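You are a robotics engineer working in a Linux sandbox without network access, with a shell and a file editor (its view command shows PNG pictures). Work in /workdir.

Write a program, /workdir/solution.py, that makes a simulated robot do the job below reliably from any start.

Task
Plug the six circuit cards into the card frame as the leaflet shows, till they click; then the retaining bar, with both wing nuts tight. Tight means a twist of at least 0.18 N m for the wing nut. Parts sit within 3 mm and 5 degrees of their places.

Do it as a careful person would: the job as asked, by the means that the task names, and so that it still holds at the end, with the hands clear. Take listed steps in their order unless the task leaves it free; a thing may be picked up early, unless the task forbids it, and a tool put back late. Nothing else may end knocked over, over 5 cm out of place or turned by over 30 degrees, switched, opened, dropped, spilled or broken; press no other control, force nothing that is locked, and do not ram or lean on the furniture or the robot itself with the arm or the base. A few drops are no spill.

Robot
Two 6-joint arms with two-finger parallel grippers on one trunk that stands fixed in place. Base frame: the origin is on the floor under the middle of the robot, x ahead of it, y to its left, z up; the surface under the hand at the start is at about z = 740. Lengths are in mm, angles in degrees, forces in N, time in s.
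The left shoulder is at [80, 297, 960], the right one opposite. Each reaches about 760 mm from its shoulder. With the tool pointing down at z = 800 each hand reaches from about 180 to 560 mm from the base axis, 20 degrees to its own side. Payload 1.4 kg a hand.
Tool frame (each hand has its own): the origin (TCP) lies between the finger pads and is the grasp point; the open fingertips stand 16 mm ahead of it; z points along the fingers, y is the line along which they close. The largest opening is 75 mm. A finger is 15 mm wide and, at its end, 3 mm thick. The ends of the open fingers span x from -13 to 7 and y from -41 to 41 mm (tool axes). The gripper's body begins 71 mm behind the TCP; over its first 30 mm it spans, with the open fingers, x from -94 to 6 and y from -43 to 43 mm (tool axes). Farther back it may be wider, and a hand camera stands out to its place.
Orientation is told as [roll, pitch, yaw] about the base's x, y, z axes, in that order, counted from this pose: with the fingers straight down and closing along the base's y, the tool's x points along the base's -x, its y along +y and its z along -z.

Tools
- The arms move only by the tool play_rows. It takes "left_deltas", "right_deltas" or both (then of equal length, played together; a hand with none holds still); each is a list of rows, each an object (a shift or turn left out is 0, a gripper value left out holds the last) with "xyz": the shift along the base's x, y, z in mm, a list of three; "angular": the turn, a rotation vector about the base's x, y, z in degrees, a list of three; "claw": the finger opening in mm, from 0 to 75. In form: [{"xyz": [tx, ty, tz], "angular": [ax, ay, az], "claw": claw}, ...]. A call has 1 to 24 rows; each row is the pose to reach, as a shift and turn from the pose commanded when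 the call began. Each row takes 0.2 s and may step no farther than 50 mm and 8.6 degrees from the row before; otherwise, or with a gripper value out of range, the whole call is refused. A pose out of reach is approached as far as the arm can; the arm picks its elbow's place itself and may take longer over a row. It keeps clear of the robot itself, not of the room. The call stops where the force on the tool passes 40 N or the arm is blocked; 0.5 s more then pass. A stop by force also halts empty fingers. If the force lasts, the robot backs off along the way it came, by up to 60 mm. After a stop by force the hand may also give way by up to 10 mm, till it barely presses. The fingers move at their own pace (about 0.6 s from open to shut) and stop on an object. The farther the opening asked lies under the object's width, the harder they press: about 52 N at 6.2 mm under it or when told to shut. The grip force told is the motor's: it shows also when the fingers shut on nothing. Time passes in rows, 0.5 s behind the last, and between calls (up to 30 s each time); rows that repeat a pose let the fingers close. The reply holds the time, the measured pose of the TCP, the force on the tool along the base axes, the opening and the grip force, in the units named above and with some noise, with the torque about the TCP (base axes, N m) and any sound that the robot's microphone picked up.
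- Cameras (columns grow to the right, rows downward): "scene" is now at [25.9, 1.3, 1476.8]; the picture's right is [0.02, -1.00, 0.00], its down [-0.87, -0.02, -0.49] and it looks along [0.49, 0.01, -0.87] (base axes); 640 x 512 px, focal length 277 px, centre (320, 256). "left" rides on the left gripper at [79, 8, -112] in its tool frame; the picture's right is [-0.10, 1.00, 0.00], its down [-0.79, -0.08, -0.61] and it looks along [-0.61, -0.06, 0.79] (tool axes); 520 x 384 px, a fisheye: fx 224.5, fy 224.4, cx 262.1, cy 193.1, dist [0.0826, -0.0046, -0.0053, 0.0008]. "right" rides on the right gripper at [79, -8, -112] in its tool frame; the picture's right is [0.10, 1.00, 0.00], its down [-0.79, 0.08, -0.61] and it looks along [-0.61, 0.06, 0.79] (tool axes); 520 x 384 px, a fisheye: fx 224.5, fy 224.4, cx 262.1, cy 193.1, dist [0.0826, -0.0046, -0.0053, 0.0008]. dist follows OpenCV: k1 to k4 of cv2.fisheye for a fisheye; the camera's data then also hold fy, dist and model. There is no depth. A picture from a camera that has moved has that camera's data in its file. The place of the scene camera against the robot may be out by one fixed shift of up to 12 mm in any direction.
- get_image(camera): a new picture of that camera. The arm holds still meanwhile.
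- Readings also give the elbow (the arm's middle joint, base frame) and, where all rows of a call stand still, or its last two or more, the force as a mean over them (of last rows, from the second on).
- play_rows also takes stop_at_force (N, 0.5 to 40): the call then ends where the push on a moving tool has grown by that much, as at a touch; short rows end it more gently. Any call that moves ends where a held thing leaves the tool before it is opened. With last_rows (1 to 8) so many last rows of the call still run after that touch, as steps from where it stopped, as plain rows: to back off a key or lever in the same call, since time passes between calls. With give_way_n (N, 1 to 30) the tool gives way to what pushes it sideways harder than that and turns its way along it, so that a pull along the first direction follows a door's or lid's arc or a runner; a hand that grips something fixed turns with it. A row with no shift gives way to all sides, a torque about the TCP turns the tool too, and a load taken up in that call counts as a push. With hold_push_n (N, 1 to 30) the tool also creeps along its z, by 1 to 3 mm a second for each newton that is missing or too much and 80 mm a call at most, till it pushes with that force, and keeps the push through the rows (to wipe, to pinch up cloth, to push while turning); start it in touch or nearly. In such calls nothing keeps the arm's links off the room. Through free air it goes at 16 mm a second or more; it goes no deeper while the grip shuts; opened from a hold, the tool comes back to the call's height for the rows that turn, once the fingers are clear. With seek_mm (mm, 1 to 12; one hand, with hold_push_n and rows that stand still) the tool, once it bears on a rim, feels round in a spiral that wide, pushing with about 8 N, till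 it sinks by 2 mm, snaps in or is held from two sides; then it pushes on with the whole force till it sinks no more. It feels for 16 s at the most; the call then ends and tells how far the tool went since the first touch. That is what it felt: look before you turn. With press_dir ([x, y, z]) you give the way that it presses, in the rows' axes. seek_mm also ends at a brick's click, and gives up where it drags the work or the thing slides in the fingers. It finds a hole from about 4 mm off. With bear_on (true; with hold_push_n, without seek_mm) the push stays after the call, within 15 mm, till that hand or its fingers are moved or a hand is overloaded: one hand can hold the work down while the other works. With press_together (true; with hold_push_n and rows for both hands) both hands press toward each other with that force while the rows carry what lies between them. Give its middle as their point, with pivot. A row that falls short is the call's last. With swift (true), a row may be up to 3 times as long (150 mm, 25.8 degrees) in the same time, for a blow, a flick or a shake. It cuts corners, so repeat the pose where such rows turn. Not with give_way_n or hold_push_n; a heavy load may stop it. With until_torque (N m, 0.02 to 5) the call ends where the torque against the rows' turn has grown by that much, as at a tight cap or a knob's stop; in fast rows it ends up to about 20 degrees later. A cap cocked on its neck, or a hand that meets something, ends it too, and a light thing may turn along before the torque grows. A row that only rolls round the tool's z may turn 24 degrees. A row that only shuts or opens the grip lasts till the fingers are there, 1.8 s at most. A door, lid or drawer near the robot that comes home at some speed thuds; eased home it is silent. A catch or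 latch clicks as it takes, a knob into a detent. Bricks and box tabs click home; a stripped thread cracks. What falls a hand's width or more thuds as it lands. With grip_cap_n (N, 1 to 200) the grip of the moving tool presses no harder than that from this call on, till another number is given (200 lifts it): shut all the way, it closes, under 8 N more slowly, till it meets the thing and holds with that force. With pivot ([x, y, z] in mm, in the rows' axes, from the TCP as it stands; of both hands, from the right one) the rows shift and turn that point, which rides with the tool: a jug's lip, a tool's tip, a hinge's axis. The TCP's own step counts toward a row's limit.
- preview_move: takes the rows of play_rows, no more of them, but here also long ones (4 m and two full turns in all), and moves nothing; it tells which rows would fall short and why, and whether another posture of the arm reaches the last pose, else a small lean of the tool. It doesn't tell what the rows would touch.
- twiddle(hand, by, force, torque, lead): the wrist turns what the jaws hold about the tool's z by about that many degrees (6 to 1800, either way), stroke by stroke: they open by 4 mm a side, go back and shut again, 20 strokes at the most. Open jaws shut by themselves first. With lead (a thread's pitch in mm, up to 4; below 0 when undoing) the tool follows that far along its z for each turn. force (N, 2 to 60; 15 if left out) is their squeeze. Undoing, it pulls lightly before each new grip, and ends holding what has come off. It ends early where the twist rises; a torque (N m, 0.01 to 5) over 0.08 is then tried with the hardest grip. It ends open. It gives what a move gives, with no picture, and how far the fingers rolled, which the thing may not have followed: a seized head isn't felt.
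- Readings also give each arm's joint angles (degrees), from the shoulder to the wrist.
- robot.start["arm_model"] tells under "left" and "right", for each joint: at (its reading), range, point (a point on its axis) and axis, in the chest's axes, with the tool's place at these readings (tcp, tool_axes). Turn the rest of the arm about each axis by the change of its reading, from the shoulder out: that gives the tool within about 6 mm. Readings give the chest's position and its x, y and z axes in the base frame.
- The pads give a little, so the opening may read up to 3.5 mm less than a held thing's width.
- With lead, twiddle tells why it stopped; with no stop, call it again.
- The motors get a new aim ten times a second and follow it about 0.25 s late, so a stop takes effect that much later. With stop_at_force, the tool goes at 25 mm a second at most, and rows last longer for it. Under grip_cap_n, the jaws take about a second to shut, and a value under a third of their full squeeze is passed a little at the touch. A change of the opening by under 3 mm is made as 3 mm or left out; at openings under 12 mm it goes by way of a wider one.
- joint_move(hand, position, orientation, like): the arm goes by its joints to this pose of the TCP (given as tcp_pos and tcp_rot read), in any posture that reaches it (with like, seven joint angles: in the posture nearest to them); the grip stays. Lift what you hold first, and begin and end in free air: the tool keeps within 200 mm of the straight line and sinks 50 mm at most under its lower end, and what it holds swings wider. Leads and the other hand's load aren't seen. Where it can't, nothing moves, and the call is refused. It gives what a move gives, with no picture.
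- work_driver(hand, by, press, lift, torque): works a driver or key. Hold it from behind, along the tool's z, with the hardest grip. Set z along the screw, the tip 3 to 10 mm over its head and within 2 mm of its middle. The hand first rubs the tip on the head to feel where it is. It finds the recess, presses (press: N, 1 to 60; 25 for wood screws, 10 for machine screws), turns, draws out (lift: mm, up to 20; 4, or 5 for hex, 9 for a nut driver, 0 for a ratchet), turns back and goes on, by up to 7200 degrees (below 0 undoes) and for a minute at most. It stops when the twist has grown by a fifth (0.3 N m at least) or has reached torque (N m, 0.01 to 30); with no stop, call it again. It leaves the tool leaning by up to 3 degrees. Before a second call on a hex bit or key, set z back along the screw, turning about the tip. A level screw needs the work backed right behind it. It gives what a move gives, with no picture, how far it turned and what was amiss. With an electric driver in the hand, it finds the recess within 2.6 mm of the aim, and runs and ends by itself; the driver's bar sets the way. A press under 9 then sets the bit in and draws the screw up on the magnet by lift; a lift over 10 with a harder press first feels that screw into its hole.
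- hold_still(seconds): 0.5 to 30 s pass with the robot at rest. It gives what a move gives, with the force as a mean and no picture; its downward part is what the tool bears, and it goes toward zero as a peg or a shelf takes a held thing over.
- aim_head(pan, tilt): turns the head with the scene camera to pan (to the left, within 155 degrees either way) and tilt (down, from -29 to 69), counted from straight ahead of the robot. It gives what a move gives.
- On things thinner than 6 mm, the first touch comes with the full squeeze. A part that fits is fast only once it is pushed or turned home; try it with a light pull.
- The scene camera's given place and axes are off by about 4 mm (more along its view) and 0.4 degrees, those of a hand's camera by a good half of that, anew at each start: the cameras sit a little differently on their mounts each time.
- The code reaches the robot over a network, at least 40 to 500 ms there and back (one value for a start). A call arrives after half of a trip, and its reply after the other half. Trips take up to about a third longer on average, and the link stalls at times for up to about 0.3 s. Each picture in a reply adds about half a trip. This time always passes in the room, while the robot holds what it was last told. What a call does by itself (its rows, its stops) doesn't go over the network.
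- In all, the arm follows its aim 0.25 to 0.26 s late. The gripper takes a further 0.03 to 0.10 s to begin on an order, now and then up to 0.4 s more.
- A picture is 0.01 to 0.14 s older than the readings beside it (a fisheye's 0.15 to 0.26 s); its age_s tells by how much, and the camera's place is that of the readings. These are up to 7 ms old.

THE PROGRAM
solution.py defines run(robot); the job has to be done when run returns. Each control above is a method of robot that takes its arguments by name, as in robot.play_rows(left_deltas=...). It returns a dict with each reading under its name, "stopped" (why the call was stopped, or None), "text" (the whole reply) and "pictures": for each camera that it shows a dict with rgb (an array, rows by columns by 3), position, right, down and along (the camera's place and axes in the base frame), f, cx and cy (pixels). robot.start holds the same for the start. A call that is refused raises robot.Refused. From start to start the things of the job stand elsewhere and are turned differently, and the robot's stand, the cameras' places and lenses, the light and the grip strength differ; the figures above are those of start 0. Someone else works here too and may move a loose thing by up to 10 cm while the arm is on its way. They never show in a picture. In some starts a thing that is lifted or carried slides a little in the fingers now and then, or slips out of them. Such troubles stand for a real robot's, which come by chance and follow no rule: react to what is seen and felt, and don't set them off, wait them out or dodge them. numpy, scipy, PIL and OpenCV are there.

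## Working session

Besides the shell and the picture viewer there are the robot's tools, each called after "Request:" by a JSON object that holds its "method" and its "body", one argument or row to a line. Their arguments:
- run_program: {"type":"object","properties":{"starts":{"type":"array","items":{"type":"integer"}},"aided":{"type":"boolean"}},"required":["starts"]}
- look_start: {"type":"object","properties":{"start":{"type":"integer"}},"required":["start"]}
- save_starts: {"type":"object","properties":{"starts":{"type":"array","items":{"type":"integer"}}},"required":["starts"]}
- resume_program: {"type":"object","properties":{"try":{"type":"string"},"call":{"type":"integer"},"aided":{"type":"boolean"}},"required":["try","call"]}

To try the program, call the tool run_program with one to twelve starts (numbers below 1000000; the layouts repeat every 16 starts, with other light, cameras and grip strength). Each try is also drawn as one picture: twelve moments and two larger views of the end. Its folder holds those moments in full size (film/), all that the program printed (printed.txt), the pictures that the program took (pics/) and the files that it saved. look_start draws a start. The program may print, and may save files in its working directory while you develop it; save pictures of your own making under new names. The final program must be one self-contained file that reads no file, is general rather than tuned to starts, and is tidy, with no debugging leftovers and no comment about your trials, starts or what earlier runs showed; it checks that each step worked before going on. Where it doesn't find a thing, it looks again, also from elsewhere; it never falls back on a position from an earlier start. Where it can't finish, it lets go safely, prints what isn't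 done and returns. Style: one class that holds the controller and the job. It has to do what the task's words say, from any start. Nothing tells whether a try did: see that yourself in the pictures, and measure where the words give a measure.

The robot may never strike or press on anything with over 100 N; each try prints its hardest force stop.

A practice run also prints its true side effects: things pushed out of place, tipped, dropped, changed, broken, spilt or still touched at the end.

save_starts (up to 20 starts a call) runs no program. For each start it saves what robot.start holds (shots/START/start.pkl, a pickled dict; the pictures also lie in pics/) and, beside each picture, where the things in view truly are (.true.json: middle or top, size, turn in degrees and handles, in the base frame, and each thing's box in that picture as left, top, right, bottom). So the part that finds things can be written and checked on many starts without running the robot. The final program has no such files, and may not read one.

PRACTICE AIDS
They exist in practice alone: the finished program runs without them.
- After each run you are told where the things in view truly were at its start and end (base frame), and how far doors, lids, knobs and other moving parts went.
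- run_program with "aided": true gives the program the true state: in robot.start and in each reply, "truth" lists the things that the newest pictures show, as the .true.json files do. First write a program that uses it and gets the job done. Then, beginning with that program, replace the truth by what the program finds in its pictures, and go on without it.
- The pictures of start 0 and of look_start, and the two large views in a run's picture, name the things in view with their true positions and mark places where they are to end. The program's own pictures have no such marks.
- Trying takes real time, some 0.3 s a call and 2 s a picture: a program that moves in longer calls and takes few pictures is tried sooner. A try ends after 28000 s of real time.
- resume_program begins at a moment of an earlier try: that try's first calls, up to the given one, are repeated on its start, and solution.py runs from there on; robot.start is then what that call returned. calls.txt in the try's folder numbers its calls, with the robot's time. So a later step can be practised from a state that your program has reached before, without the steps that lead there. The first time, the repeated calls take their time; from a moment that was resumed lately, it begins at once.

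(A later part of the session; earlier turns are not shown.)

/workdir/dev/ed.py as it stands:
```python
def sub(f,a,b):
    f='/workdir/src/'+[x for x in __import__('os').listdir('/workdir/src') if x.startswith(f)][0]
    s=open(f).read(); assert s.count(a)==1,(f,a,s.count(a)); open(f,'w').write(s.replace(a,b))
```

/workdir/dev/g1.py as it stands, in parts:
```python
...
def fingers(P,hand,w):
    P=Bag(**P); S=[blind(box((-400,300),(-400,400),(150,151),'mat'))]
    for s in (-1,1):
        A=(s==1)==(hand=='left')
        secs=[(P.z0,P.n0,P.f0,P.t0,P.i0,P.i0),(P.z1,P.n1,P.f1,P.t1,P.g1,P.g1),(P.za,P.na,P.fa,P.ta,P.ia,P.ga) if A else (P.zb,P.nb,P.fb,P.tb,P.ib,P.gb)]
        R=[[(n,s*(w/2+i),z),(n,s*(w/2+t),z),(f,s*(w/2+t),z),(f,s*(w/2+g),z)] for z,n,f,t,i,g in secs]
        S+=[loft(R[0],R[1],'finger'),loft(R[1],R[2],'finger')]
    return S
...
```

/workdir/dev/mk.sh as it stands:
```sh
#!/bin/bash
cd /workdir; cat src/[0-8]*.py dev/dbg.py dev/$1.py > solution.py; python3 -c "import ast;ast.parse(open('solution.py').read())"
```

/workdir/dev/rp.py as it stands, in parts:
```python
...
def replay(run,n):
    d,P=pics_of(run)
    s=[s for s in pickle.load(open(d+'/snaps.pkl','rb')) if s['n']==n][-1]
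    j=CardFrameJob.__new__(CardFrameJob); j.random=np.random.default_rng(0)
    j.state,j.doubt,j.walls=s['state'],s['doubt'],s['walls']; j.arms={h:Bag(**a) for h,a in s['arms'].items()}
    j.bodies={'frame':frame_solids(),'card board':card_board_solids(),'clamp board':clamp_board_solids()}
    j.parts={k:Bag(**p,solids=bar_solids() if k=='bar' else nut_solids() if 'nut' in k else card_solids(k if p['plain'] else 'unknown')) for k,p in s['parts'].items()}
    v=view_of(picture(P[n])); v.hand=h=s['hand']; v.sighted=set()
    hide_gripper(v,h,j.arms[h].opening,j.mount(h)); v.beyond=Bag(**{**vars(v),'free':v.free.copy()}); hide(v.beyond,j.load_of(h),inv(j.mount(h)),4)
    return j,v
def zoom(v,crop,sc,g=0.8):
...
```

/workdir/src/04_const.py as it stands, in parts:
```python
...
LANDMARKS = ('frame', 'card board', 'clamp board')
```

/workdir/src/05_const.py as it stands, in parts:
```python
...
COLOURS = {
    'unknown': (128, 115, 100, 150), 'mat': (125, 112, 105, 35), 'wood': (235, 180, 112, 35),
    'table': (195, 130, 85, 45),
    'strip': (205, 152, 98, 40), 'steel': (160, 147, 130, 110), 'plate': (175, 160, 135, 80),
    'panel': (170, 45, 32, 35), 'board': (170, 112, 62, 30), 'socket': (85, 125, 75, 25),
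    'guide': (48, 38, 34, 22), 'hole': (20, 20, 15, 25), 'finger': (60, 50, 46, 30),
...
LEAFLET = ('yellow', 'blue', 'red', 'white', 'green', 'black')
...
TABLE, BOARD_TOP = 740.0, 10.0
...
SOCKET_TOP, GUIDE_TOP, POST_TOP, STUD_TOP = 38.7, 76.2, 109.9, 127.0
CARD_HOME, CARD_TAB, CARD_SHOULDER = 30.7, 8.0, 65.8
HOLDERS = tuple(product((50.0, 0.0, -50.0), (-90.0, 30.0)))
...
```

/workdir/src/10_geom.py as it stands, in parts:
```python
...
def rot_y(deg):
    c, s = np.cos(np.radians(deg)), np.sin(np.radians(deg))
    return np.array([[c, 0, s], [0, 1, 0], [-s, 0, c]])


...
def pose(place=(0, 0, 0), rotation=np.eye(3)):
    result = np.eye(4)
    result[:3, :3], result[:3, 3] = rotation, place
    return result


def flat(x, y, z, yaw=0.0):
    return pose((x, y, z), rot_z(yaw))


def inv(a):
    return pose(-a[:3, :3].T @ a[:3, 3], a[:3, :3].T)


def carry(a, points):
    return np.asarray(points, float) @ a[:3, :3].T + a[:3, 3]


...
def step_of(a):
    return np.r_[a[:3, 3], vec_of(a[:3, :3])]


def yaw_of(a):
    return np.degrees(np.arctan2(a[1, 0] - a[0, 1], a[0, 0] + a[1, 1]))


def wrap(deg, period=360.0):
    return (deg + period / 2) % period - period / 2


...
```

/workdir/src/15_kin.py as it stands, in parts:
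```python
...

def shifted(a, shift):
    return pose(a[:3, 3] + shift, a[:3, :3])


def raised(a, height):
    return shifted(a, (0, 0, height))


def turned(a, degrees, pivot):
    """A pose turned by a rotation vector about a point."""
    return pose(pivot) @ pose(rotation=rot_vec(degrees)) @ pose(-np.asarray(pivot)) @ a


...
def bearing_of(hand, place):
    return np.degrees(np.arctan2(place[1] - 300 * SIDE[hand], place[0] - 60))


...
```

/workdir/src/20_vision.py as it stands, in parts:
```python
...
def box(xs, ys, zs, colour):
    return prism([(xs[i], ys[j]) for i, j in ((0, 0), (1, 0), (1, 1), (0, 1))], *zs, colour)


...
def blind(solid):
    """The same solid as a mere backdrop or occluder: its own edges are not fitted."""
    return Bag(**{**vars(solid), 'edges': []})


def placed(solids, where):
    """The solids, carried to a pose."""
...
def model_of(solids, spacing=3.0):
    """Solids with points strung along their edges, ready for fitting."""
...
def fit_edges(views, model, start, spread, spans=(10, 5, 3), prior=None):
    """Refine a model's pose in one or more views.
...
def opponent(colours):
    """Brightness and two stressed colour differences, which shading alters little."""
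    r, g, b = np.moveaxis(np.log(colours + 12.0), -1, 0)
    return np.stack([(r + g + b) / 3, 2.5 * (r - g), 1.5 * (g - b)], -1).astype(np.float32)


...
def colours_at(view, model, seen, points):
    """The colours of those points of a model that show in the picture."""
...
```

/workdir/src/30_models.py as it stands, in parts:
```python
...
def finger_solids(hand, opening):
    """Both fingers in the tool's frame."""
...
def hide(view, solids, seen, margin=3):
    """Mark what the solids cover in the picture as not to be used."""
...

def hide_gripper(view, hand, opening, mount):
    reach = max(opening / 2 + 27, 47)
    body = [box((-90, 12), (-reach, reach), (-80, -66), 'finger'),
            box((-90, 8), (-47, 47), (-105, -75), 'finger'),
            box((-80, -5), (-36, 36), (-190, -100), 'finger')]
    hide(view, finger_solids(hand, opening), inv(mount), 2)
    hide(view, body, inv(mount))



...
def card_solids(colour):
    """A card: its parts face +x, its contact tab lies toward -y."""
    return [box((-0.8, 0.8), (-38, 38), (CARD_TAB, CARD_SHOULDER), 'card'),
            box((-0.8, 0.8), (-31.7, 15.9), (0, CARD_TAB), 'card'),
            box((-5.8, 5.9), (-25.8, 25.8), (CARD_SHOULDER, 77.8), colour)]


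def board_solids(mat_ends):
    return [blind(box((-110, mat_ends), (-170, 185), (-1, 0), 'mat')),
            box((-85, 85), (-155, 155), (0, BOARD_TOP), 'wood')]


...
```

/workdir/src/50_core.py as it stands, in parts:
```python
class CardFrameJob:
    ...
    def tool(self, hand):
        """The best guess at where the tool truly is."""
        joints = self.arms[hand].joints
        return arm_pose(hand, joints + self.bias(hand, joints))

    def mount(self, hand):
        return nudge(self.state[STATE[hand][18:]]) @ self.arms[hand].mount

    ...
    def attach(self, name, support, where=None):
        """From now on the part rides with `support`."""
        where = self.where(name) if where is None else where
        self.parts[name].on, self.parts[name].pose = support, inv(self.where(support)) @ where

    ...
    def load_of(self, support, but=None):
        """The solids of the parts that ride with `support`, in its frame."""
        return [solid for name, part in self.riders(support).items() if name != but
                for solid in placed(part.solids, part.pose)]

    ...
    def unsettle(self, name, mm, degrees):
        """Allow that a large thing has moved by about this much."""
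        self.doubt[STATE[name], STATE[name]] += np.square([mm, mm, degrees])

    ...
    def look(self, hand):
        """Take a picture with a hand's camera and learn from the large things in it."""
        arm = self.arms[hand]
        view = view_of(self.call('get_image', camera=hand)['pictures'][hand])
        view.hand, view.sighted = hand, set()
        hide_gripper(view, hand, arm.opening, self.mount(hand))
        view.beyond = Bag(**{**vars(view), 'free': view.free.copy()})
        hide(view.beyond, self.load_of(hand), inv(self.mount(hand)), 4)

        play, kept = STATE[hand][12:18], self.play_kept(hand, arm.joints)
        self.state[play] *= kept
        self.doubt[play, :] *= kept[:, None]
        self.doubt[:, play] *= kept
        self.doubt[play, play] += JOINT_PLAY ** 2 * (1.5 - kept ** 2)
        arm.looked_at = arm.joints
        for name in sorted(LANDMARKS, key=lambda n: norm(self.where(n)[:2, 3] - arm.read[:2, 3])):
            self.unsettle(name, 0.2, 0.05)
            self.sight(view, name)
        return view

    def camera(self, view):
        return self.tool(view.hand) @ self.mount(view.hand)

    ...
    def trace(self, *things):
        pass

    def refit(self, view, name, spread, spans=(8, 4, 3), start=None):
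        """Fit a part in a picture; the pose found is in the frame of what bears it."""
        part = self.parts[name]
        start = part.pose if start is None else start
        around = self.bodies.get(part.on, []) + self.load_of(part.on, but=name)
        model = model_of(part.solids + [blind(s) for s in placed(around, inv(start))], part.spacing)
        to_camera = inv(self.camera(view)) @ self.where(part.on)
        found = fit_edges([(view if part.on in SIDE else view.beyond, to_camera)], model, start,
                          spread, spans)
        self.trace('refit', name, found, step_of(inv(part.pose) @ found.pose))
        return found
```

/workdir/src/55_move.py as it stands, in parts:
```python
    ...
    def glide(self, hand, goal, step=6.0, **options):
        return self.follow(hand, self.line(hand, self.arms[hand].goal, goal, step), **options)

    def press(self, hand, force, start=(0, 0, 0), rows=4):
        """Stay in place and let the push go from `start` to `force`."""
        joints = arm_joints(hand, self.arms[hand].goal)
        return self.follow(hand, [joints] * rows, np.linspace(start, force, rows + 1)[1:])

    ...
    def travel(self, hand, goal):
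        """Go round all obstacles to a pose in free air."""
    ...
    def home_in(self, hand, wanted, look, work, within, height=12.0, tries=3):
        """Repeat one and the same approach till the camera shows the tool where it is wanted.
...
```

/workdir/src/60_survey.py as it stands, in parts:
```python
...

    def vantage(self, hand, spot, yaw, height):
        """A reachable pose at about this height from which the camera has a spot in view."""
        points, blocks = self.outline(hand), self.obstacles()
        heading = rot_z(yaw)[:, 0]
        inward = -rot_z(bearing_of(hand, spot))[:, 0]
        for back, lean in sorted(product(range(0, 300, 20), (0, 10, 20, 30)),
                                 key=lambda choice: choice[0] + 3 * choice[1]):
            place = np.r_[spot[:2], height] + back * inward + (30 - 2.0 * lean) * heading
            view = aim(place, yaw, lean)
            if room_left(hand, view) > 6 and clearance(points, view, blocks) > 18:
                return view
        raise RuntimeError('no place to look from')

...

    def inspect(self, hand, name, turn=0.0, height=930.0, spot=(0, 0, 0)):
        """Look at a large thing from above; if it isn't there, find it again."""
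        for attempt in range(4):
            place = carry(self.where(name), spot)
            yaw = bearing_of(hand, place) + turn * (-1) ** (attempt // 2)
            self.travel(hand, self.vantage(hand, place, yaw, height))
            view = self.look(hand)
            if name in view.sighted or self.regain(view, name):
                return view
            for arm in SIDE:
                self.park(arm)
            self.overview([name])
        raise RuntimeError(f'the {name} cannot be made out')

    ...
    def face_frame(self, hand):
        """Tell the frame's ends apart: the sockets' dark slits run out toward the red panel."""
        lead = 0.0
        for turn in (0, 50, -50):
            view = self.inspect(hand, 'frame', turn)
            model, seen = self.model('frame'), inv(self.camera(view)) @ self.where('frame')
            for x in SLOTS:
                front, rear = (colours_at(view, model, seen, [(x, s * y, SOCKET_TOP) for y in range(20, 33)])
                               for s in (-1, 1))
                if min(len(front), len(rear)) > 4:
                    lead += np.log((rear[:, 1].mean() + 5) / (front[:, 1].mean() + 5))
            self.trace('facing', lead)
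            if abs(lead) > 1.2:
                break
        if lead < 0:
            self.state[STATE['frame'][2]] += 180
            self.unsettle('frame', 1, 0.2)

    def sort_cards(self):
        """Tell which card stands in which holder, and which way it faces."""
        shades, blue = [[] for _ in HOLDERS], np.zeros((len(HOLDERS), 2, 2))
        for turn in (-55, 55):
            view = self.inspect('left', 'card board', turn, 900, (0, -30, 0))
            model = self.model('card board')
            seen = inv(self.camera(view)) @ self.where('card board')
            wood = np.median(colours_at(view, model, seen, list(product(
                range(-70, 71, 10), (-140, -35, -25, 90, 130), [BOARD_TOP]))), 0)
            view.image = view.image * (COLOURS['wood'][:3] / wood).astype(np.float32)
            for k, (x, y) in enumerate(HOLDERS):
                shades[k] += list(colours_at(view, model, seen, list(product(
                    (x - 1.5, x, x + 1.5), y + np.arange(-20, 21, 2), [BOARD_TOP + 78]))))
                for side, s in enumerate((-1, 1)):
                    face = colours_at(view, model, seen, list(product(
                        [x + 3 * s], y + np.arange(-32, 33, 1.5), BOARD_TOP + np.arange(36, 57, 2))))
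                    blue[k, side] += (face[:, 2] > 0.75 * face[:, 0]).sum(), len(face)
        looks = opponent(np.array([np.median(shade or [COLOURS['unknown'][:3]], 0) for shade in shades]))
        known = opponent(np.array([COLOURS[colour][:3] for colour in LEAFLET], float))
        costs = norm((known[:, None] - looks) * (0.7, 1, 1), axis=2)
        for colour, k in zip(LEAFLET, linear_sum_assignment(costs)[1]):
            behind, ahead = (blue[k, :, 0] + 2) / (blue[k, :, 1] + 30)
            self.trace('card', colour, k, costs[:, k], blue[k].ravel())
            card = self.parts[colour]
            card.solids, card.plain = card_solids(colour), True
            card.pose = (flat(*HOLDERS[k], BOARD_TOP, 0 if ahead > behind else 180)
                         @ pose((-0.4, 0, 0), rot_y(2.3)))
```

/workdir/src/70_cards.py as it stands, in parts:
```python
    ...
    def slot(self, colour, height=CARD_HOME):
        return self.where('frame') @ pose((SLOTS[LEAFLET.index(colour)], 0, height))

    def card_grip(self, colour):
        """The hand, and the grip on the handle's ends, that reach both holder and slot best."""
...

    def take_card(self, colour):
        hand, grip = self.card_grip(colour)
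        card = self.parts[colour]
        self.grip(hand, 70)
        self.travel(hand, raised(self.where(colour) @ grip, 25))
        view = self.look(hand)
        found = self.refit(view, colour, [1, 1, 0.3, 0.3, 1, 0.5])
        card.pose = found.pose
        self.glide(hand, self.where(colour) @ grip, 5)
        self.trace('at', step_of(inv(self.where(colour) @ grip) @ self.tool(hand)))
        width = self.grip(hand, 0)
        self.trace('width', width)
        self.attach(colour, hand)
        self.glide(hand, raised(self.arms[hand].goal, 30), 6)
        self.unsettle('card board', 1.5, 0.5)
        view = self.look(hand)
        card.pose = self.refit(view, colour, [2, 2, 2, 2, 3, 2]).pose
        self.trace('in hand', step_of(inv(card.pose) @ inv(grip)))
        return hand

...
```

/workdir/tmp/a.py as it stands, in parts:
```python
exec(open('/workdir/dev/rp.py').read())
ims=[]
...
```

View /workdir/tmp/m.png

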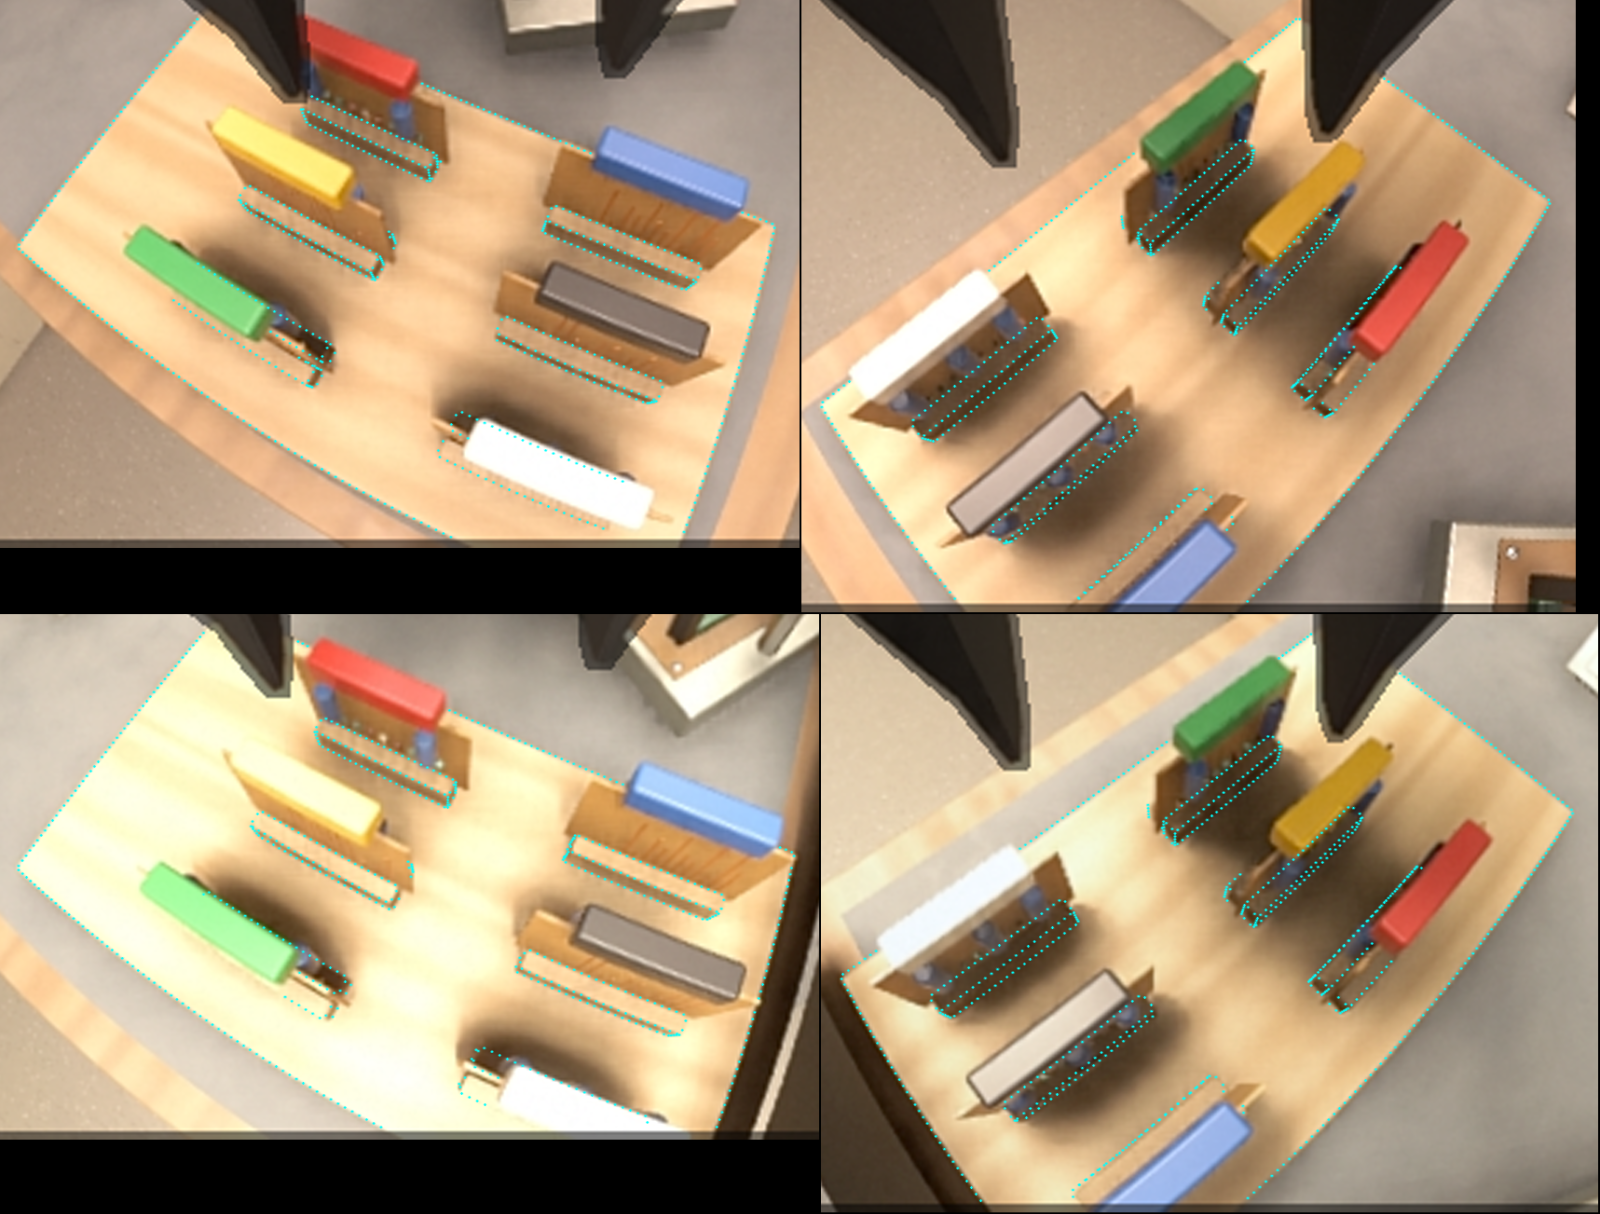

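```bash
cd /workdir && python3 - <<'EOF'
exec(open('dev/ed.py').read())
sub('60','''    def vantage(self, hand, spot, yaw, height):''','''    def vantage(self, hand, spot, yaw, height, least_lean=0):''')
sub('60','''product(range(0, 300, 20), (0, 10, 20, 30)),''','''product(range(0, 300, 20), range(least_lean, 31, 10)),''')
sub('60','''    def inspect(self, hand, name, turn=0.0, height=930.0, spot=(0, 0, 0)):
        """Look at a large thing from above; if it isn't there, find it again."""
        for attempt in range(4):
            place = carry(self.where(name), spot)
            yaw = bearing_of(hand, place) + turn * (-1) ** (attempt // 2)
            self.travel(hand, self.vantage(hand, place, yaw, height))
''','''    def inspect(self, hand, name, turn=0.0, height=930.0, spot=(0, 0, 0), lean=0):
        """Look at a large thing from above; if it isn't there, find it again."""
        for attempt in range(4):
            place = carry(self.where(name), spot)
            yaw = bearing_of(hand, place) + turn + 25 * (attempt // 2)
            self.travel(hand, self.vantage(hand, place, yaw, height, lean))
''')
s=open('src/60_survey.py').read()
s=s[:s.index('    def sort_cards')]+'''    def sort_cards(self):
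        """Tell which card stands in which holder, and which way it faces."""
        shades, faces = [[] for _ in HOLDERS], [{-1: [], 1: []} for _ in HOLDERS]
        for side in (1, -1):
            board = self.where('card board')
            turn = wrap(yaw_of(board) + 90 * (1 + side) - bearing_of('left', board[:3, 3]))
            view = self.inspect('left', 'card board', np.clip(turn, -80, 80), 925, (20 * side, -30, 0), 20)
            model = self.model('card board')
            seen = inv(self.camera(view)) @ self.where('card board')
            wood = np.median(colours_at(view, model, seen, list(product(
                range(-70, 71, 10), (-140, -35, -25, 90, 130), [BOARD_TOP]))), 0)
            view.image = view.image * (COLOURS['wood'][:3] / wood).astype(np.float32)
            for k, (x, y) in enumerate(HOLDERS):
                shades[k] += list(colours_at(view, model, seen, list(product(
                    [x + 6 * side], y + np.arange(-20, 21, 2), [BOARD_TOP + 72]))))
                faces[k][side] += list(colours_at(view, model, seen, list(product(
                    [x + 3 * side], y + np.arange(-30, 31, 1.5), BOARD_TOP + np.arange(30, 52, 2)))))
        looks = opponent(np.array([np.median(shade or [COLOURS['unknown'][:3]], 0) for shade in shades]))
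        known = opponent(0.62 * np.array([COLOURS[colour][:3] for colour in LEAFLET]))
        costs = norm((known[:, None] - looks) * (0.7, 1, 1), axis=2)
        for colour, k in zip(LEAFLET, linear_sum_assignment(costs)[1]):
            ahead, behind = (studded(faces[k][side]) for side in (1, -1))
            self.trace('card', colour, k, costs[:, k], ahead, behind, len(faces[k][1]), len(faces[k][-1]), np.median(shades[k], 0))
            card = self.parts[colour]
            card.solids, card.plain = card_solids(colour), True
            card.pose = (flat(*HOLDERS[k], BOARD_TOP, 0 if ahead > behind else 180)
                         @ pose((-0.2, 0, 0), rot_y(2.0)))

'''
open('src/60_survey.py','w').write(s)
sub('30','''def board_solids(''','''def studded(colours):
    """The share of a card's face that its blue parts take up; a middling one if little shows."""
    if len(colours) < 60:
        return 0.05
    blueness = np.log((np.array(colours)[:, 2] + 8) / (np.array(colours)[:, 0] + 8))
    return np.mean(blueness > np.percentile(blueness, 25) + 0.6)


def board_solids(''')
sub('50','''        view.hand, view.sighted = hand, set()
        hide_gripper(view, hand, arm.opening, self.mount(hand))
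        view.beyond = Bag(**{**vars(view), 'free': view.free.copy()})
        hide(view.beyond, self.load_of(hand), inv(self.mount(hand)), 4)
''','''        view.hand, view.sighted = hand, set()
        self.screen(view)
''')
sub('50','''    def camera(self, view):''','''    def screen(self, view):
        """Mask the gripper's body; `view.beyond` also masks the fingers and what they hold."""
        hand = view.hand
        opening, seen = self.arms[hand].opening, inv(self.mount(hand))
        hide(view, gripper_body(opening), seen)
        view.beyond = Bag(**{**vars(view), 'free': view.free.copy()})
        hide(view.beyond, finger_solids(hand, opening), seen, 2)
        hide(view.beyond, self.load_of(hand), seen, 4)

    def camera(self, view):''')
sub('30','''def hide_gripper(view, hand, opening, mount):
    reach = max(opening / 2 + 27, 47)
    body = [box((-90, 12), (-reach, reach), (-80, -66), 'finger'),
            box((-90, 8), (-47, 47), (-105, -75), 'finger'),
            box((-80, -5), (-36, 36), (-190, -100), 'finger')]
    hide(view, finger_solids(hand, opening), inv(mount), 2)
    hide(view, body, inv(mount))

''','''def gripper_body(opening):
    reach = max(opening / 2 + 27, 47)
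    return [box((-90, 12), (-reach, reach), (-80, -66), 'finger'),
            box((-90, 8), (-47, 47), (-105, -75), 'finger'),
            box((-80, -5), (-36, 36), (-190, -100), 'finger')]
''')
s=open('src/60_survey.py').read().replace('colours_at(view, ','colours_at(view.beyond, ').replace("view.image = view.image *","view.beyond.image = view.image *"); open('src/60_survey.py','w').write(s)
s=open('src/50_core.py').read()
s=s[:s.index('    def refit')]+'''    def refit(self, view, name, spread, spans=(8, 4, 3), nudges=()):
        """Fit a part in a picture, from its believed pose and from nudged ones.

        The pose found is in the frame of what bears the part.
        """
        part, where = self.parts[name], self.where(name)
        around = placed(finger_solids(view.hand, self.arms[view.hand].opening + 1),
                        inv(where) @ self.tool(view.hand))
        for other in (*LANDMARKS, view.hand):
            if norm(self.where(other)[:2, 3] - where[:2, 3]) < 260:
                around += placed(self.bodies.get(other, []) + self.load_of(other, but=name),
                                 inv(where) @ self.where(other))
        model = model_of(part.solids + [blind(solid) for solid in around], part.spacing)
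        views = [(view, inv(self.camera(view)) @ self.where(part.on))]
        found = max((fit_edges(views, model, part.pose @ step, spread, spans, part.pose)
                     for step in (np.eye(4), *nudges)), key=lambda fit: fit.quality)
        self.trace('refit', name, found, step_of(inv(part.pose) @ found.pose))
        return found

'''
open('src/50_core.py','w').write(s)
s=open('dev/rp.py').read().replace("""    hide_gripper(v,h,j.arms[h].opening,j.mount(h)); v.beyond=Bag(**{**vars(v),'free':v.free.copy()}); hide(v.beyond,j.load_of(h),inv(j.mount(h)),4)
""","    j.screen(v)\n"); open('dev/rp.py','w').write(s)
sub('15','''def shifted(''','''def spread_about(point, spread):
    """The covariance of a pose that is this unsure (mm, degrees) about one of its points."""
    lever = np.eye(6)
    lever[:3, 3:] = np.radians(np.cross(point, np.eye(3))).T
    return lever @ np.diag(np.square(spread)) @ lever.T


def shifted(''')
s=open('src/70_cards.py').read()
s=s[:s.index('    def take_card')]+'''    def follow_card(self, view, colour):
        """Keep track of a held card, which may slide or swing in the fingers."""
        card, handle = self.parts[colour], np.array((0, 0, 72))
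        swings = [turned(np.eye(4), (0, swing, 0), handle) for swing in (-6, -3, 3, 6)]
        steady = self.refit(view, colour, spread_about(handle, [0.5, 0.3, 0.3, 0.3, 0.4, 0.3]), (3, 3))
        if steady.quality < 0.72:
            moved = self.refit(view, colour, spread_about(handle, [3, 1, 3, 1, 5, 1]), (5, 3), swings)
            steady = moved if moved.quality > steady.quality + 0.06 else steady
        card.pose = steady.pose
        return steady.quality > 0.5

    def take_card(self, colour):
        hand, grip = self.card_grip(colour)
        card = self.parts[colour]
        self.grip(hand, 70)
        self.travel(hand, raised(self.where(colour) @ grip, 25))
        view = self.look(hand)
        card.pose = self.refit(view, colour, [0.7, 1.5, 0.2, 0.2, 1, 0.5]).pose
        self.glide(hand, self.where(colour) @ grip, 5)
        self.trace('at', step_of(inv(self.where(colour) @ grip) @ self.tool(hand)))
        width = self.grip(hand, 0)
        self.trace('width', width)
        self.attach(colour, hand)
        self.glide(hand, raised(self.arms[hand].goal, 30), 6)
        self.unsettle('card board', 1.5, 0.5)
        handle = np.array((0, 0, 72))
        card.pose = self.refit(self.look(hand), colour, spread_about(handle, [1.5, 1, 1, 0.7, 1.5, 0.7]), (4, 3),
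                               [turned(np.eye(4), (0, swing, 0), handle) for swing in (-2.5, 2.5)]).pose
        self.trace('in hand', step_of(inv(card.pose) @ inv(grip)))
        return hand

    def plug_card(self, hand, colour):
        card = self.parts[colour]

        def wanted(height):
            return self.slot(colour, height) @ inv(card.pose)

        def look():
            view = self.look(hand)
            return self.follow_card(view, colour) and 'frame' in view.sighted

        def tell(tag):
            self.trace(tag, step_of(inv(self.slot(colour)) @ self.where(colour)), self.reply.get(hand + '_contact_force'))

        self.travel(hand, wanted(GUIDE_TOP + 12))
        look()
        corners = carry(card.pose, [(0, -38, CARD_TAB), (0, 38, CARD_TAB)])
        self.trace('homed', self.home_in(hand, lambda: wanted(GUIDE_TOP - 3), look, corners, (1.3, 3), 10))
        self.glide(hand, wanted(GUIDE_TOP - 21), 3)
        tell('in guides')
        self.glide(hand, wanted(SOCKET_TOP + 1), 3)
        tell('over socket')
        look()
        tell('seen')
        reply = self.glide(hand, wanted(CARD_HOME), 3)
        tell('on socket')
        force = 0
        while not reply.clicked and not reply.stopped and self.reply[hand + '_contact_force'][2] < 35:
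            reply = self.press(hand, (0, 0, -force - 4), (0, 0, -force), 2)
            force += 4
            tell('push %d' % force)
        if not reply.stopped:
            self.press(hand, (0, 0, 0), (0, 0, -force))
        tell('eased')
        look()
        tell('end')
        self.grip(hand, 66)
        self.attach(colour, 'frame', self.slot(colour))
        self.glide(hand, raised(self.arms[hand].goal, 25), 8)

'''
open('src/70_cards.py','w').write(s)
EOF
dev/mk.sh x3
```

```text
(no output)
```

Request:
{"method": "run_program", "body": {
  "starts": [0,5]
}}

```text
start 0: the program ran to its end; ended at 177 s after 111 calls; force stops 0; side effects: none; picture: runs/015_start0/film.png
truly, at the start (base frame, mm): card frame middle [412.0, 32.0, 804.0], turned -55.0 degrees; retaining bar middle [398.0, -212.0, 765.0], turned -4.0 degrees; yellow circuit card middle [421.0, 290.0, 789.0], turned -88.0 degrees; blue circuit card middle [303.0, 237.0, 789.0], turned -88.0 degrees; red circuit card middle [423.0, 246.0, 789.0], turned 92.0 degrees; white circuit card middle [300.0, 337.0, 789.0], turned -88.0 degrees; green circuit card middle [420.0, 340.0, 789.0], turned -88.0 degrees; black circuit card middle [301.0, 287.0, 789.0], turned -88.0 degrees; wing nut middle [309.0, -161.0, 756.0], turned 174.0 degrees; wing nut middle [502.0, -302.0, 756.0], turned -125.0 degrees; slotted board middle [391.0, 292.0, 753.0], turned -88.0 degrees; clamp board middle [395.0, -247.0, 751.0], turned -94.0 degrees
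truly, at the end (base frame, mm): card frame middle [412.0, 32.0, 804.0], turned -55.0 degrees; retaining bar middle [398.0, -212.0, 765.0], turned -4.0 degrees; yellow circuit card middle [361.0, 105.0, 809.0], turned -55.0 degrees; blue circuit card middle [382.0, 76.0, 810.0], turned -55.0 degrees; red circuit card middle [403.0, 46.0, 809.0], turned -55.0 degrees; white circuit card middle [300.0, 337.0, 789.0], turned -88.0 degrees; green circuit card middle [420.0, 340.0, 789.0], turned -88.0 degrees; black circuit card middle [301.0, 287.0, 789.0], turned -88.0 degrees; wing nut middle [309.0, -161.0, 756.0], turned 174.0 degrees; wing nut middle [502.0, -302.0, 756.0], turned -125.0 degrees; control unit leaflet middle [719.0, 25.0, 873.0], turned -88.0 degrees; slotted board middle [391.0, 292.0, 753.0], turned -88.0 degrees; clamp board middle [395.0, -247.0, 751.0], turned -94.0 degrees; putty tin middle [470.0, -475.0, 757.0], turned -100.0 degrees; record brush middle [565.0, -475.0, 759.0], turned -8.0 degrees

start 5: the program ran to its end; ended at 170 s after 104 calls; force stops 0; side effects: none; picture: runs/015_start5/film.png
truly, at the start (base frame, mm): card frame middle [304.0, 74.0, 804.0], turned -33.0 degrees; retaining bar middle [350.0, -126.0, 765.0], turned -4.0 degrees; yellow circuit card middle [346.0, 316.0, 789.0], turned -89.0 degrees; blue circuit card middle [227.0, 263.0, 789.0], turned -89.0 degrees; red circuit card middle [347.0, 271.0, 789.0], turned 91.0 degrees; white circuit card middle [225.0, 363.0, 789.0], turned -89.0 degrees; green circuit card middle [345.0, 366.0, 789.0], turned -89.0 degrees; black circuit card middle [226.0, 313.0, 789.0], turned -89.0 degrees; wing nut middle [187.0, -162.0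, 749.0], turned 33.0 degrees; wing nut middle [269.0, -230.0, 756.0], turned 71.0 degrees; slotted board middle [316.0, 318.0, 753.0], turned -89.0 degrees; clamp board middle [348.0, -161.0, 751.0], turned -94.0 degrees; control unit leaflet middle [648.0, 72.0, 873.0], turned -94.0 degrees
truly, at the end (base frame, mm): card frame middle [304.0, 74.0, 804.0], turned -33.0 degrees; retaining bar middle [350.0, -126.0, 765.0], turned -4.0 degrees; yellow circuit card middle [230.0, 123.0, 810.0], turned -34.0 degrees; blue circuit card middle [260.0, 104.0, 809.0], turned -33.0 degrees; red circuit card middle [291.0, 84.0, 810.0], turned -33.0 degrees; white circuit card middle [225.0, 363.0, 789.0], turned -89.0 degrees; green circuit card middle [345.0, 366.0, 789.0], turned -89.0 degrees; black circuit card middle [226.0, 313.0, 789.0], turned -89.0 degrees; wing nut middle [187.0, -162.0, 749.0], turned 33.0 degrees; wing nut middle [269.0, -230.0, 756.0], turned 71.0 degrees; clamp board middle [348.0, -161.0, 751.0], turned -94.0 degrees; slotted board middle [316.0, 318.0, 753.0], turned -89.0 degrees; control unit leaflet middle [648.0, 72.0, 873.0], turned -94.0 degrees; putty tin middle [420.0, -425.0, 757.0], turned -100.0 degrees; record brush middle [515.0, -425.0, 759.0], turned -8.0 degrees; wooden case middle [525.0, -590.0, 755.0], turned -90.0 degrees
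```

```bash
cd /workdir && cat > dev/t.sh <<'EOF'
#!/bin/bash
# usage: t.sh RUN [extra exclude regex]
grep -vE "PIC|route -?0.0|sight c|${2:-zzzz}" /workdir/runs/$1*/trace.txt -h | cut -c1-${W:-170}
EOF
chmod +x dev/t.sh; dev/t.sh 015_start0 "miss|sight"
```

```text
4 8s overview card board 0.53 [383.5 286.5] -87.00
4 8s overview clamp board 0.81 [ 390. -250.] -93.00
4 8s overview frame 0.81 [405. 26.5] -54.00
6 14s facing 4.9800553
11 26s card yellow 3 [0.97 3.55 2.84 2.58 3.38 2.52] 0.34 0.00 451 451 [146.81 87.98 8.2 ]
11 26s card blue 0 [2.35 0.33 3.45 0.89 2.17 0.91] 0.40 0.08 451 416 [53.39 65.17 90.88]
11 26s card red 1 [2.11 3.32 0.87 2.47 4.3 2.17] 0.00 0.27 451 422 [100.48 32.23 14.36]
11 26s card white 4 [1.29 1.66 2.54 0.55 2.61 0.91] 0.36 0.00 451 451 [183.23 146.77 103.79]
11 26s card green 5 [1.32 1.91 3.81 1.47 1.27 1.58] 0.33 0.00 451 451 [68.1 93.74 34.35]
11 26s card black 2 [1.49 1.81 2.3 1.2 2.78 0.59] 0.40 0.00 451 451 [38.49 26.03 17.02]
11 26s grip yellow 0.00 left 0 0 17.51
14 29s refit yellow q0.79 n186 [ 0.28 0.02 -0. 0.02 -0.46 0.07]
15 32s at [-0.5 -0.63 0.62 0.39 0.31 0.08]
16 33s width 51.00
18 36s refit yellow q0.83 n214 [-0.8 0.29 -0.57 -0.08 0.25 0.21]
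18 36s in hand [ 1.45 0.46 -0.01 0.09 -0.06 -0.3 ]
20 40s refit yellow q0.79 n220 [ 0.07 -0. -0.04 -0.07 -0.05 -0.03]
23 46s refit yellow q0.78 n221 [ 0.04 -0.08 -0.06 -0.07 -0.01 -0.04]
23 46s homed True
24 48s in guides [ 1.32 -0.05 30.11 -0.19 -0.29 -0.3 ] [-0.3, 0.9, 3.6]
25 51s over socket [ 1.13 -0.33 21.07 -0.1 -0.6 -0.3 ] [-1.2, -1.0, 5.4]
26 51s refit yellow q0.75 n200 [-0.16 -0. -0.04 -0.03 0.11 -0.07]
26 51s seen [ 0.39 -0.22 21.04 -0.11 -0.4 -0.26] None
27 53s on socket [ 0.59 -0.1 10.76 -0.01 -0.51 -0.28] [0.2, -1.4, 6.6]
28 54s push 4 [ 0.38 -0.63 5.26 -0.2 -0.31 -0.27] [-1.0, -1.0, 7.7]
29 55s push 8 [ 0.66 -1.08 3.47 -0.3 -0.31 -0.27] [-1.5, -1.2, 10.6]
30 56s push 12 [ 0.31 -1.18 1.27 -0.39 -0.2 -0.17] [-0.6, 0.4, 14.0]
31 58s TEXT heard: snap
31 58s push 16 [ 0.58 -1.57 -2.05 -0.48 -0. -0.17] [-0.1, -0.9, 17.6]
32 59s push 20 [ 0.64 -1.85 -2.35 -0.49 0. -0.17] [-0.3, -0.5, 21.8]
33 60s push 24 [ 0.28 -1.95 -3.05 -0.58 0.1 -0.17] [-1.1, -1.6, 23.7]
34 61s push 28 [-1.51 -2.72 -3.93 -0.67 0.3 -0.16] [-1.2, -1.1, 27.6]
35 62s push 32 [-3.67 -3.5 -7.64 -0.84 0.9 -0.15] [-2.4, -1.2, 29.3]
36 64s push 36 [-3.84 -3.72 -8.15 -0.84 1. -0.15] [-1.3, -1.5, 33.7]
37 65s push 40 [-3.62 -3.74 -8.55 -0.84 1. -0.25] [-1.6, -0.7, 37.2]
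38 66s eased [ 0.15 -0.7 -0.88 -0.18 0.09 -0.17] [-1.5, -0.4, 2.8]
39 66s refit yellow q0.78 n143 [ 0.25 0.06 -0.07 0.04 -0.1 0.08]
39 66s end [ 0.36 -0.29 -1.11 -0.08 -0. -0.12] None
41 70s grip blue 0.00 left 0 0 12.38
44 74s refit blue q0.80 n187 [ 0.11 -0.24 -0.17 0.03 0.01 0.06]
45 76s at [1.82 0.78 0.32 0.05 0.25 0.16]
46 78s width 51.00
48 80s refit blue q0.78 n217 [ 2.13 -0.03 -0.69 0.07 0.17 -0.23]
48 80s in hand [-4.49 0.34 0.35 -0.03 0.27 0.07]
50 85s refit blue q0.75 n209 [ 0.02 0.01 -0.13 0.08 -0.01 -0.15]
55 95s refit blue q0.77 n201 [-0.09 0.02 0.13 0.16 0.02 0.05]
57 98s refit blue q0.77 n202 [-0.13 -0.01 0.1 0.05 0.05 0.04]
57 98s homed True
58 100s in guides [ 1.81 -0.33 30.09 -0.1 -0.51 -0.04] [-0.3, -0.3, 3.0]
59 103s over socket [ 1.61 -0.37 22.4 -0.01 -0.71 -0.04] [-0.7, 0.1, 6.1]
60 103s refit blue q0.75 n190 [ 0.07 0.04 0.04 0.05 -0.06 0.03]
60 103s seen [ 1.06 -0.04 22.88 0.03 -0.73 -0.03] None
61 105s on socket [ 1.26 -0.18 13.5 0.03 -0.83 -0.03] [-1.6, 0.2, 6.4]
62 106s push 4 [ 0.82 -0.74 6.11 -0.25 -0.33 -0.03] [-0.6, 0.0, 7.7]
63 107s push 8 [ 0.88 -1.02 3.31 -0.25 -0.33 -0.13] [-2.1, 1.2, 10.6]
64 108s push 12 [ 1.1 -1.52 1.1 -0.34 -0.23 -0.13] [-1.7, 0.6, 13.8]
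65 110s TEXT heard: snap
65 110s push 16 [ 0.83 -1.67 -1.81 -0.44 -0.13 -0.12] [1.0, -1.8, 17.4]
66 111s push 20 [ 0.72 -1.84 -2.31 -0.44 -0.13 -0.12] [0.9, -1.5, 21.9]
67 112s push 24 [ 0.92 -1.73 -2.82 -0.44 -0.13 -0.12] [-1.5, -0.7, 25.1]
68 113s push 28 [-0.23 -2.46 -3.74 -0.43 0.07 -0.12] [-1.0, 0.2, 28.8]
69 114s push 32 [-3.06 -3.62 -8.2 -0.7 0.77 -0.11] [-2.2, -0.8, 31.2]
70 116s push 36 [-3.23 -3.84 -8.72 -0.7 0.87 -0.11] [-2.5, -0.9, 33.4]
71 117s push 40 [-3.45 -4.17 -9.42 -0.7 0.87 -0.21] [-1.9, -2.0, 38.4]
72 118s TEXT stopped in row 1 (left hand): the arm was blocked; the commanded pose is now the measured one
72 118s cut
72 118s eased [ 0.16 -1.33 -1.08 -0.03 0.06 -0.23] [-0.2, 0.0, 5.1]
73 118s refit blue q0.74 n124 [-0.29 0.33 0.07 0.23 0.27 0.05]
73 118s end [ 0.25 -0.03 -0.94 0.31 0.25 -0.07] None
75 121s grip red 0.50 left 0 5 13.97
80 129s refit red q0.78 n187 [ 0.34 -0.27 -0.1 -0.03 -0.4 0.23]
81 132s at [-1.16 -0.38 -0.27 0.09 0.06 -0.37]
82 133s width 51.00
84 136s refit red q0.75 n222 [-0.56 0.08 -0.91 -0.1 0.36 -0.43]
84 136s in hand [ 2.39 0.19 0.31 0.07 -0.4 0.9 ]
87 143s refit red q0.76 n222 [ 0.07 0.07 -0.04 0.08 -0.04 -0.09]
90 148s refit red q0.76 n222 [-0.12 -0.03 0.06 -0.03 0.08 0.01]
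92 151s refit red q0.76 n222 [-0.03 0.03 0.03 0.02 0. -0. ]
92 151s homed True
93 154s in guides [ 0.88 0.06 29.58 -0.13 -0.46 0.04] [0.4, -1.4, 4.2]
94 156s over socket [ 1.28 0.03 20.54 -0.03 -0.76 0.04] [0.6, -0.9, 6.0]
95 156s refit red q0.70 n208 [-0.03 -0.04 -0.01 -0.04 -0. 0.04]
95 156s refit red q0.70 n208 [-0.03 -0.1 -0.02 -0.1 0. 0.09]
95 156s seen [ 1.07 -0.16 21.31 -0.09 -0.75 0.04] None
96 158s on socket [ 0.98 -0.13 15.72 -0.1 -0.76 -0.05] [-1.1, -0.5, 7.6]
97 159s push 4 [ 0.6 -0.51 5.58 -0.29 -0.36 -0.06] [-0.5, 0.6, 7.1]
98 161s push 8 [ 0.15 -0.89 3.77 -0.39 -0.16 -0.07] [-3.4, 1.8, 11.4]
99 162s push 12 [ 0.06 -1.31 1.47 -0.48 -0.06 -0.08] [-1.4, 0.4, 13.8]
100 163s TEXT heard: snap
100 163s push 16 [-0.03 -1.58 -2.35 -0.48 0.04 -0.08] [-1.3, -0.6, 17.4]
101 164s push 20 [-0.2 -1.94 -2.75 -0.58 0.14 -0.08] [-1.4, -0.9, 20.7]
102 165s push 24 [-0.81 -2.07 -3.47 -0.58 0.34 -0.08] [-1.2, 0.0, 24.1]
103 166s push 28 [-3.03 -2.87 -5.56 -0.67 0.73 -0.18] [-1.0, 0.8, 28.4]
104 168s push 32 [-4.62 -3.74 -8.88 -0.86 1.23 -0.19] [-0.1, -1.5, 30.7]
105 169s TEXT stopped in row 3 (left hand): the arm was blocked; the commanded pose is now the measured one
105 169s cut
105 169s push 36 [ 0.49 -1.42 -1.08 -0.29 0.04 -0.16] [1.1, -0.7, 5.1]
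105 169s eased [ 0.49 -1.42 -1.08 -0.29 0.04 -0.16] [1.1, -0.7, 5.1]
106 169s refit red q0.68 n144 [-0.35 0.04 -0.03 0.01 0.34 0.06]
106 169s refit red q0.71 n145 [-2.56 0.03 -0.49 0.03 2.34 0.16]
106 169s end [ 0.2 -0.22 -1.17 -0.19 0.34 0.06] None
```

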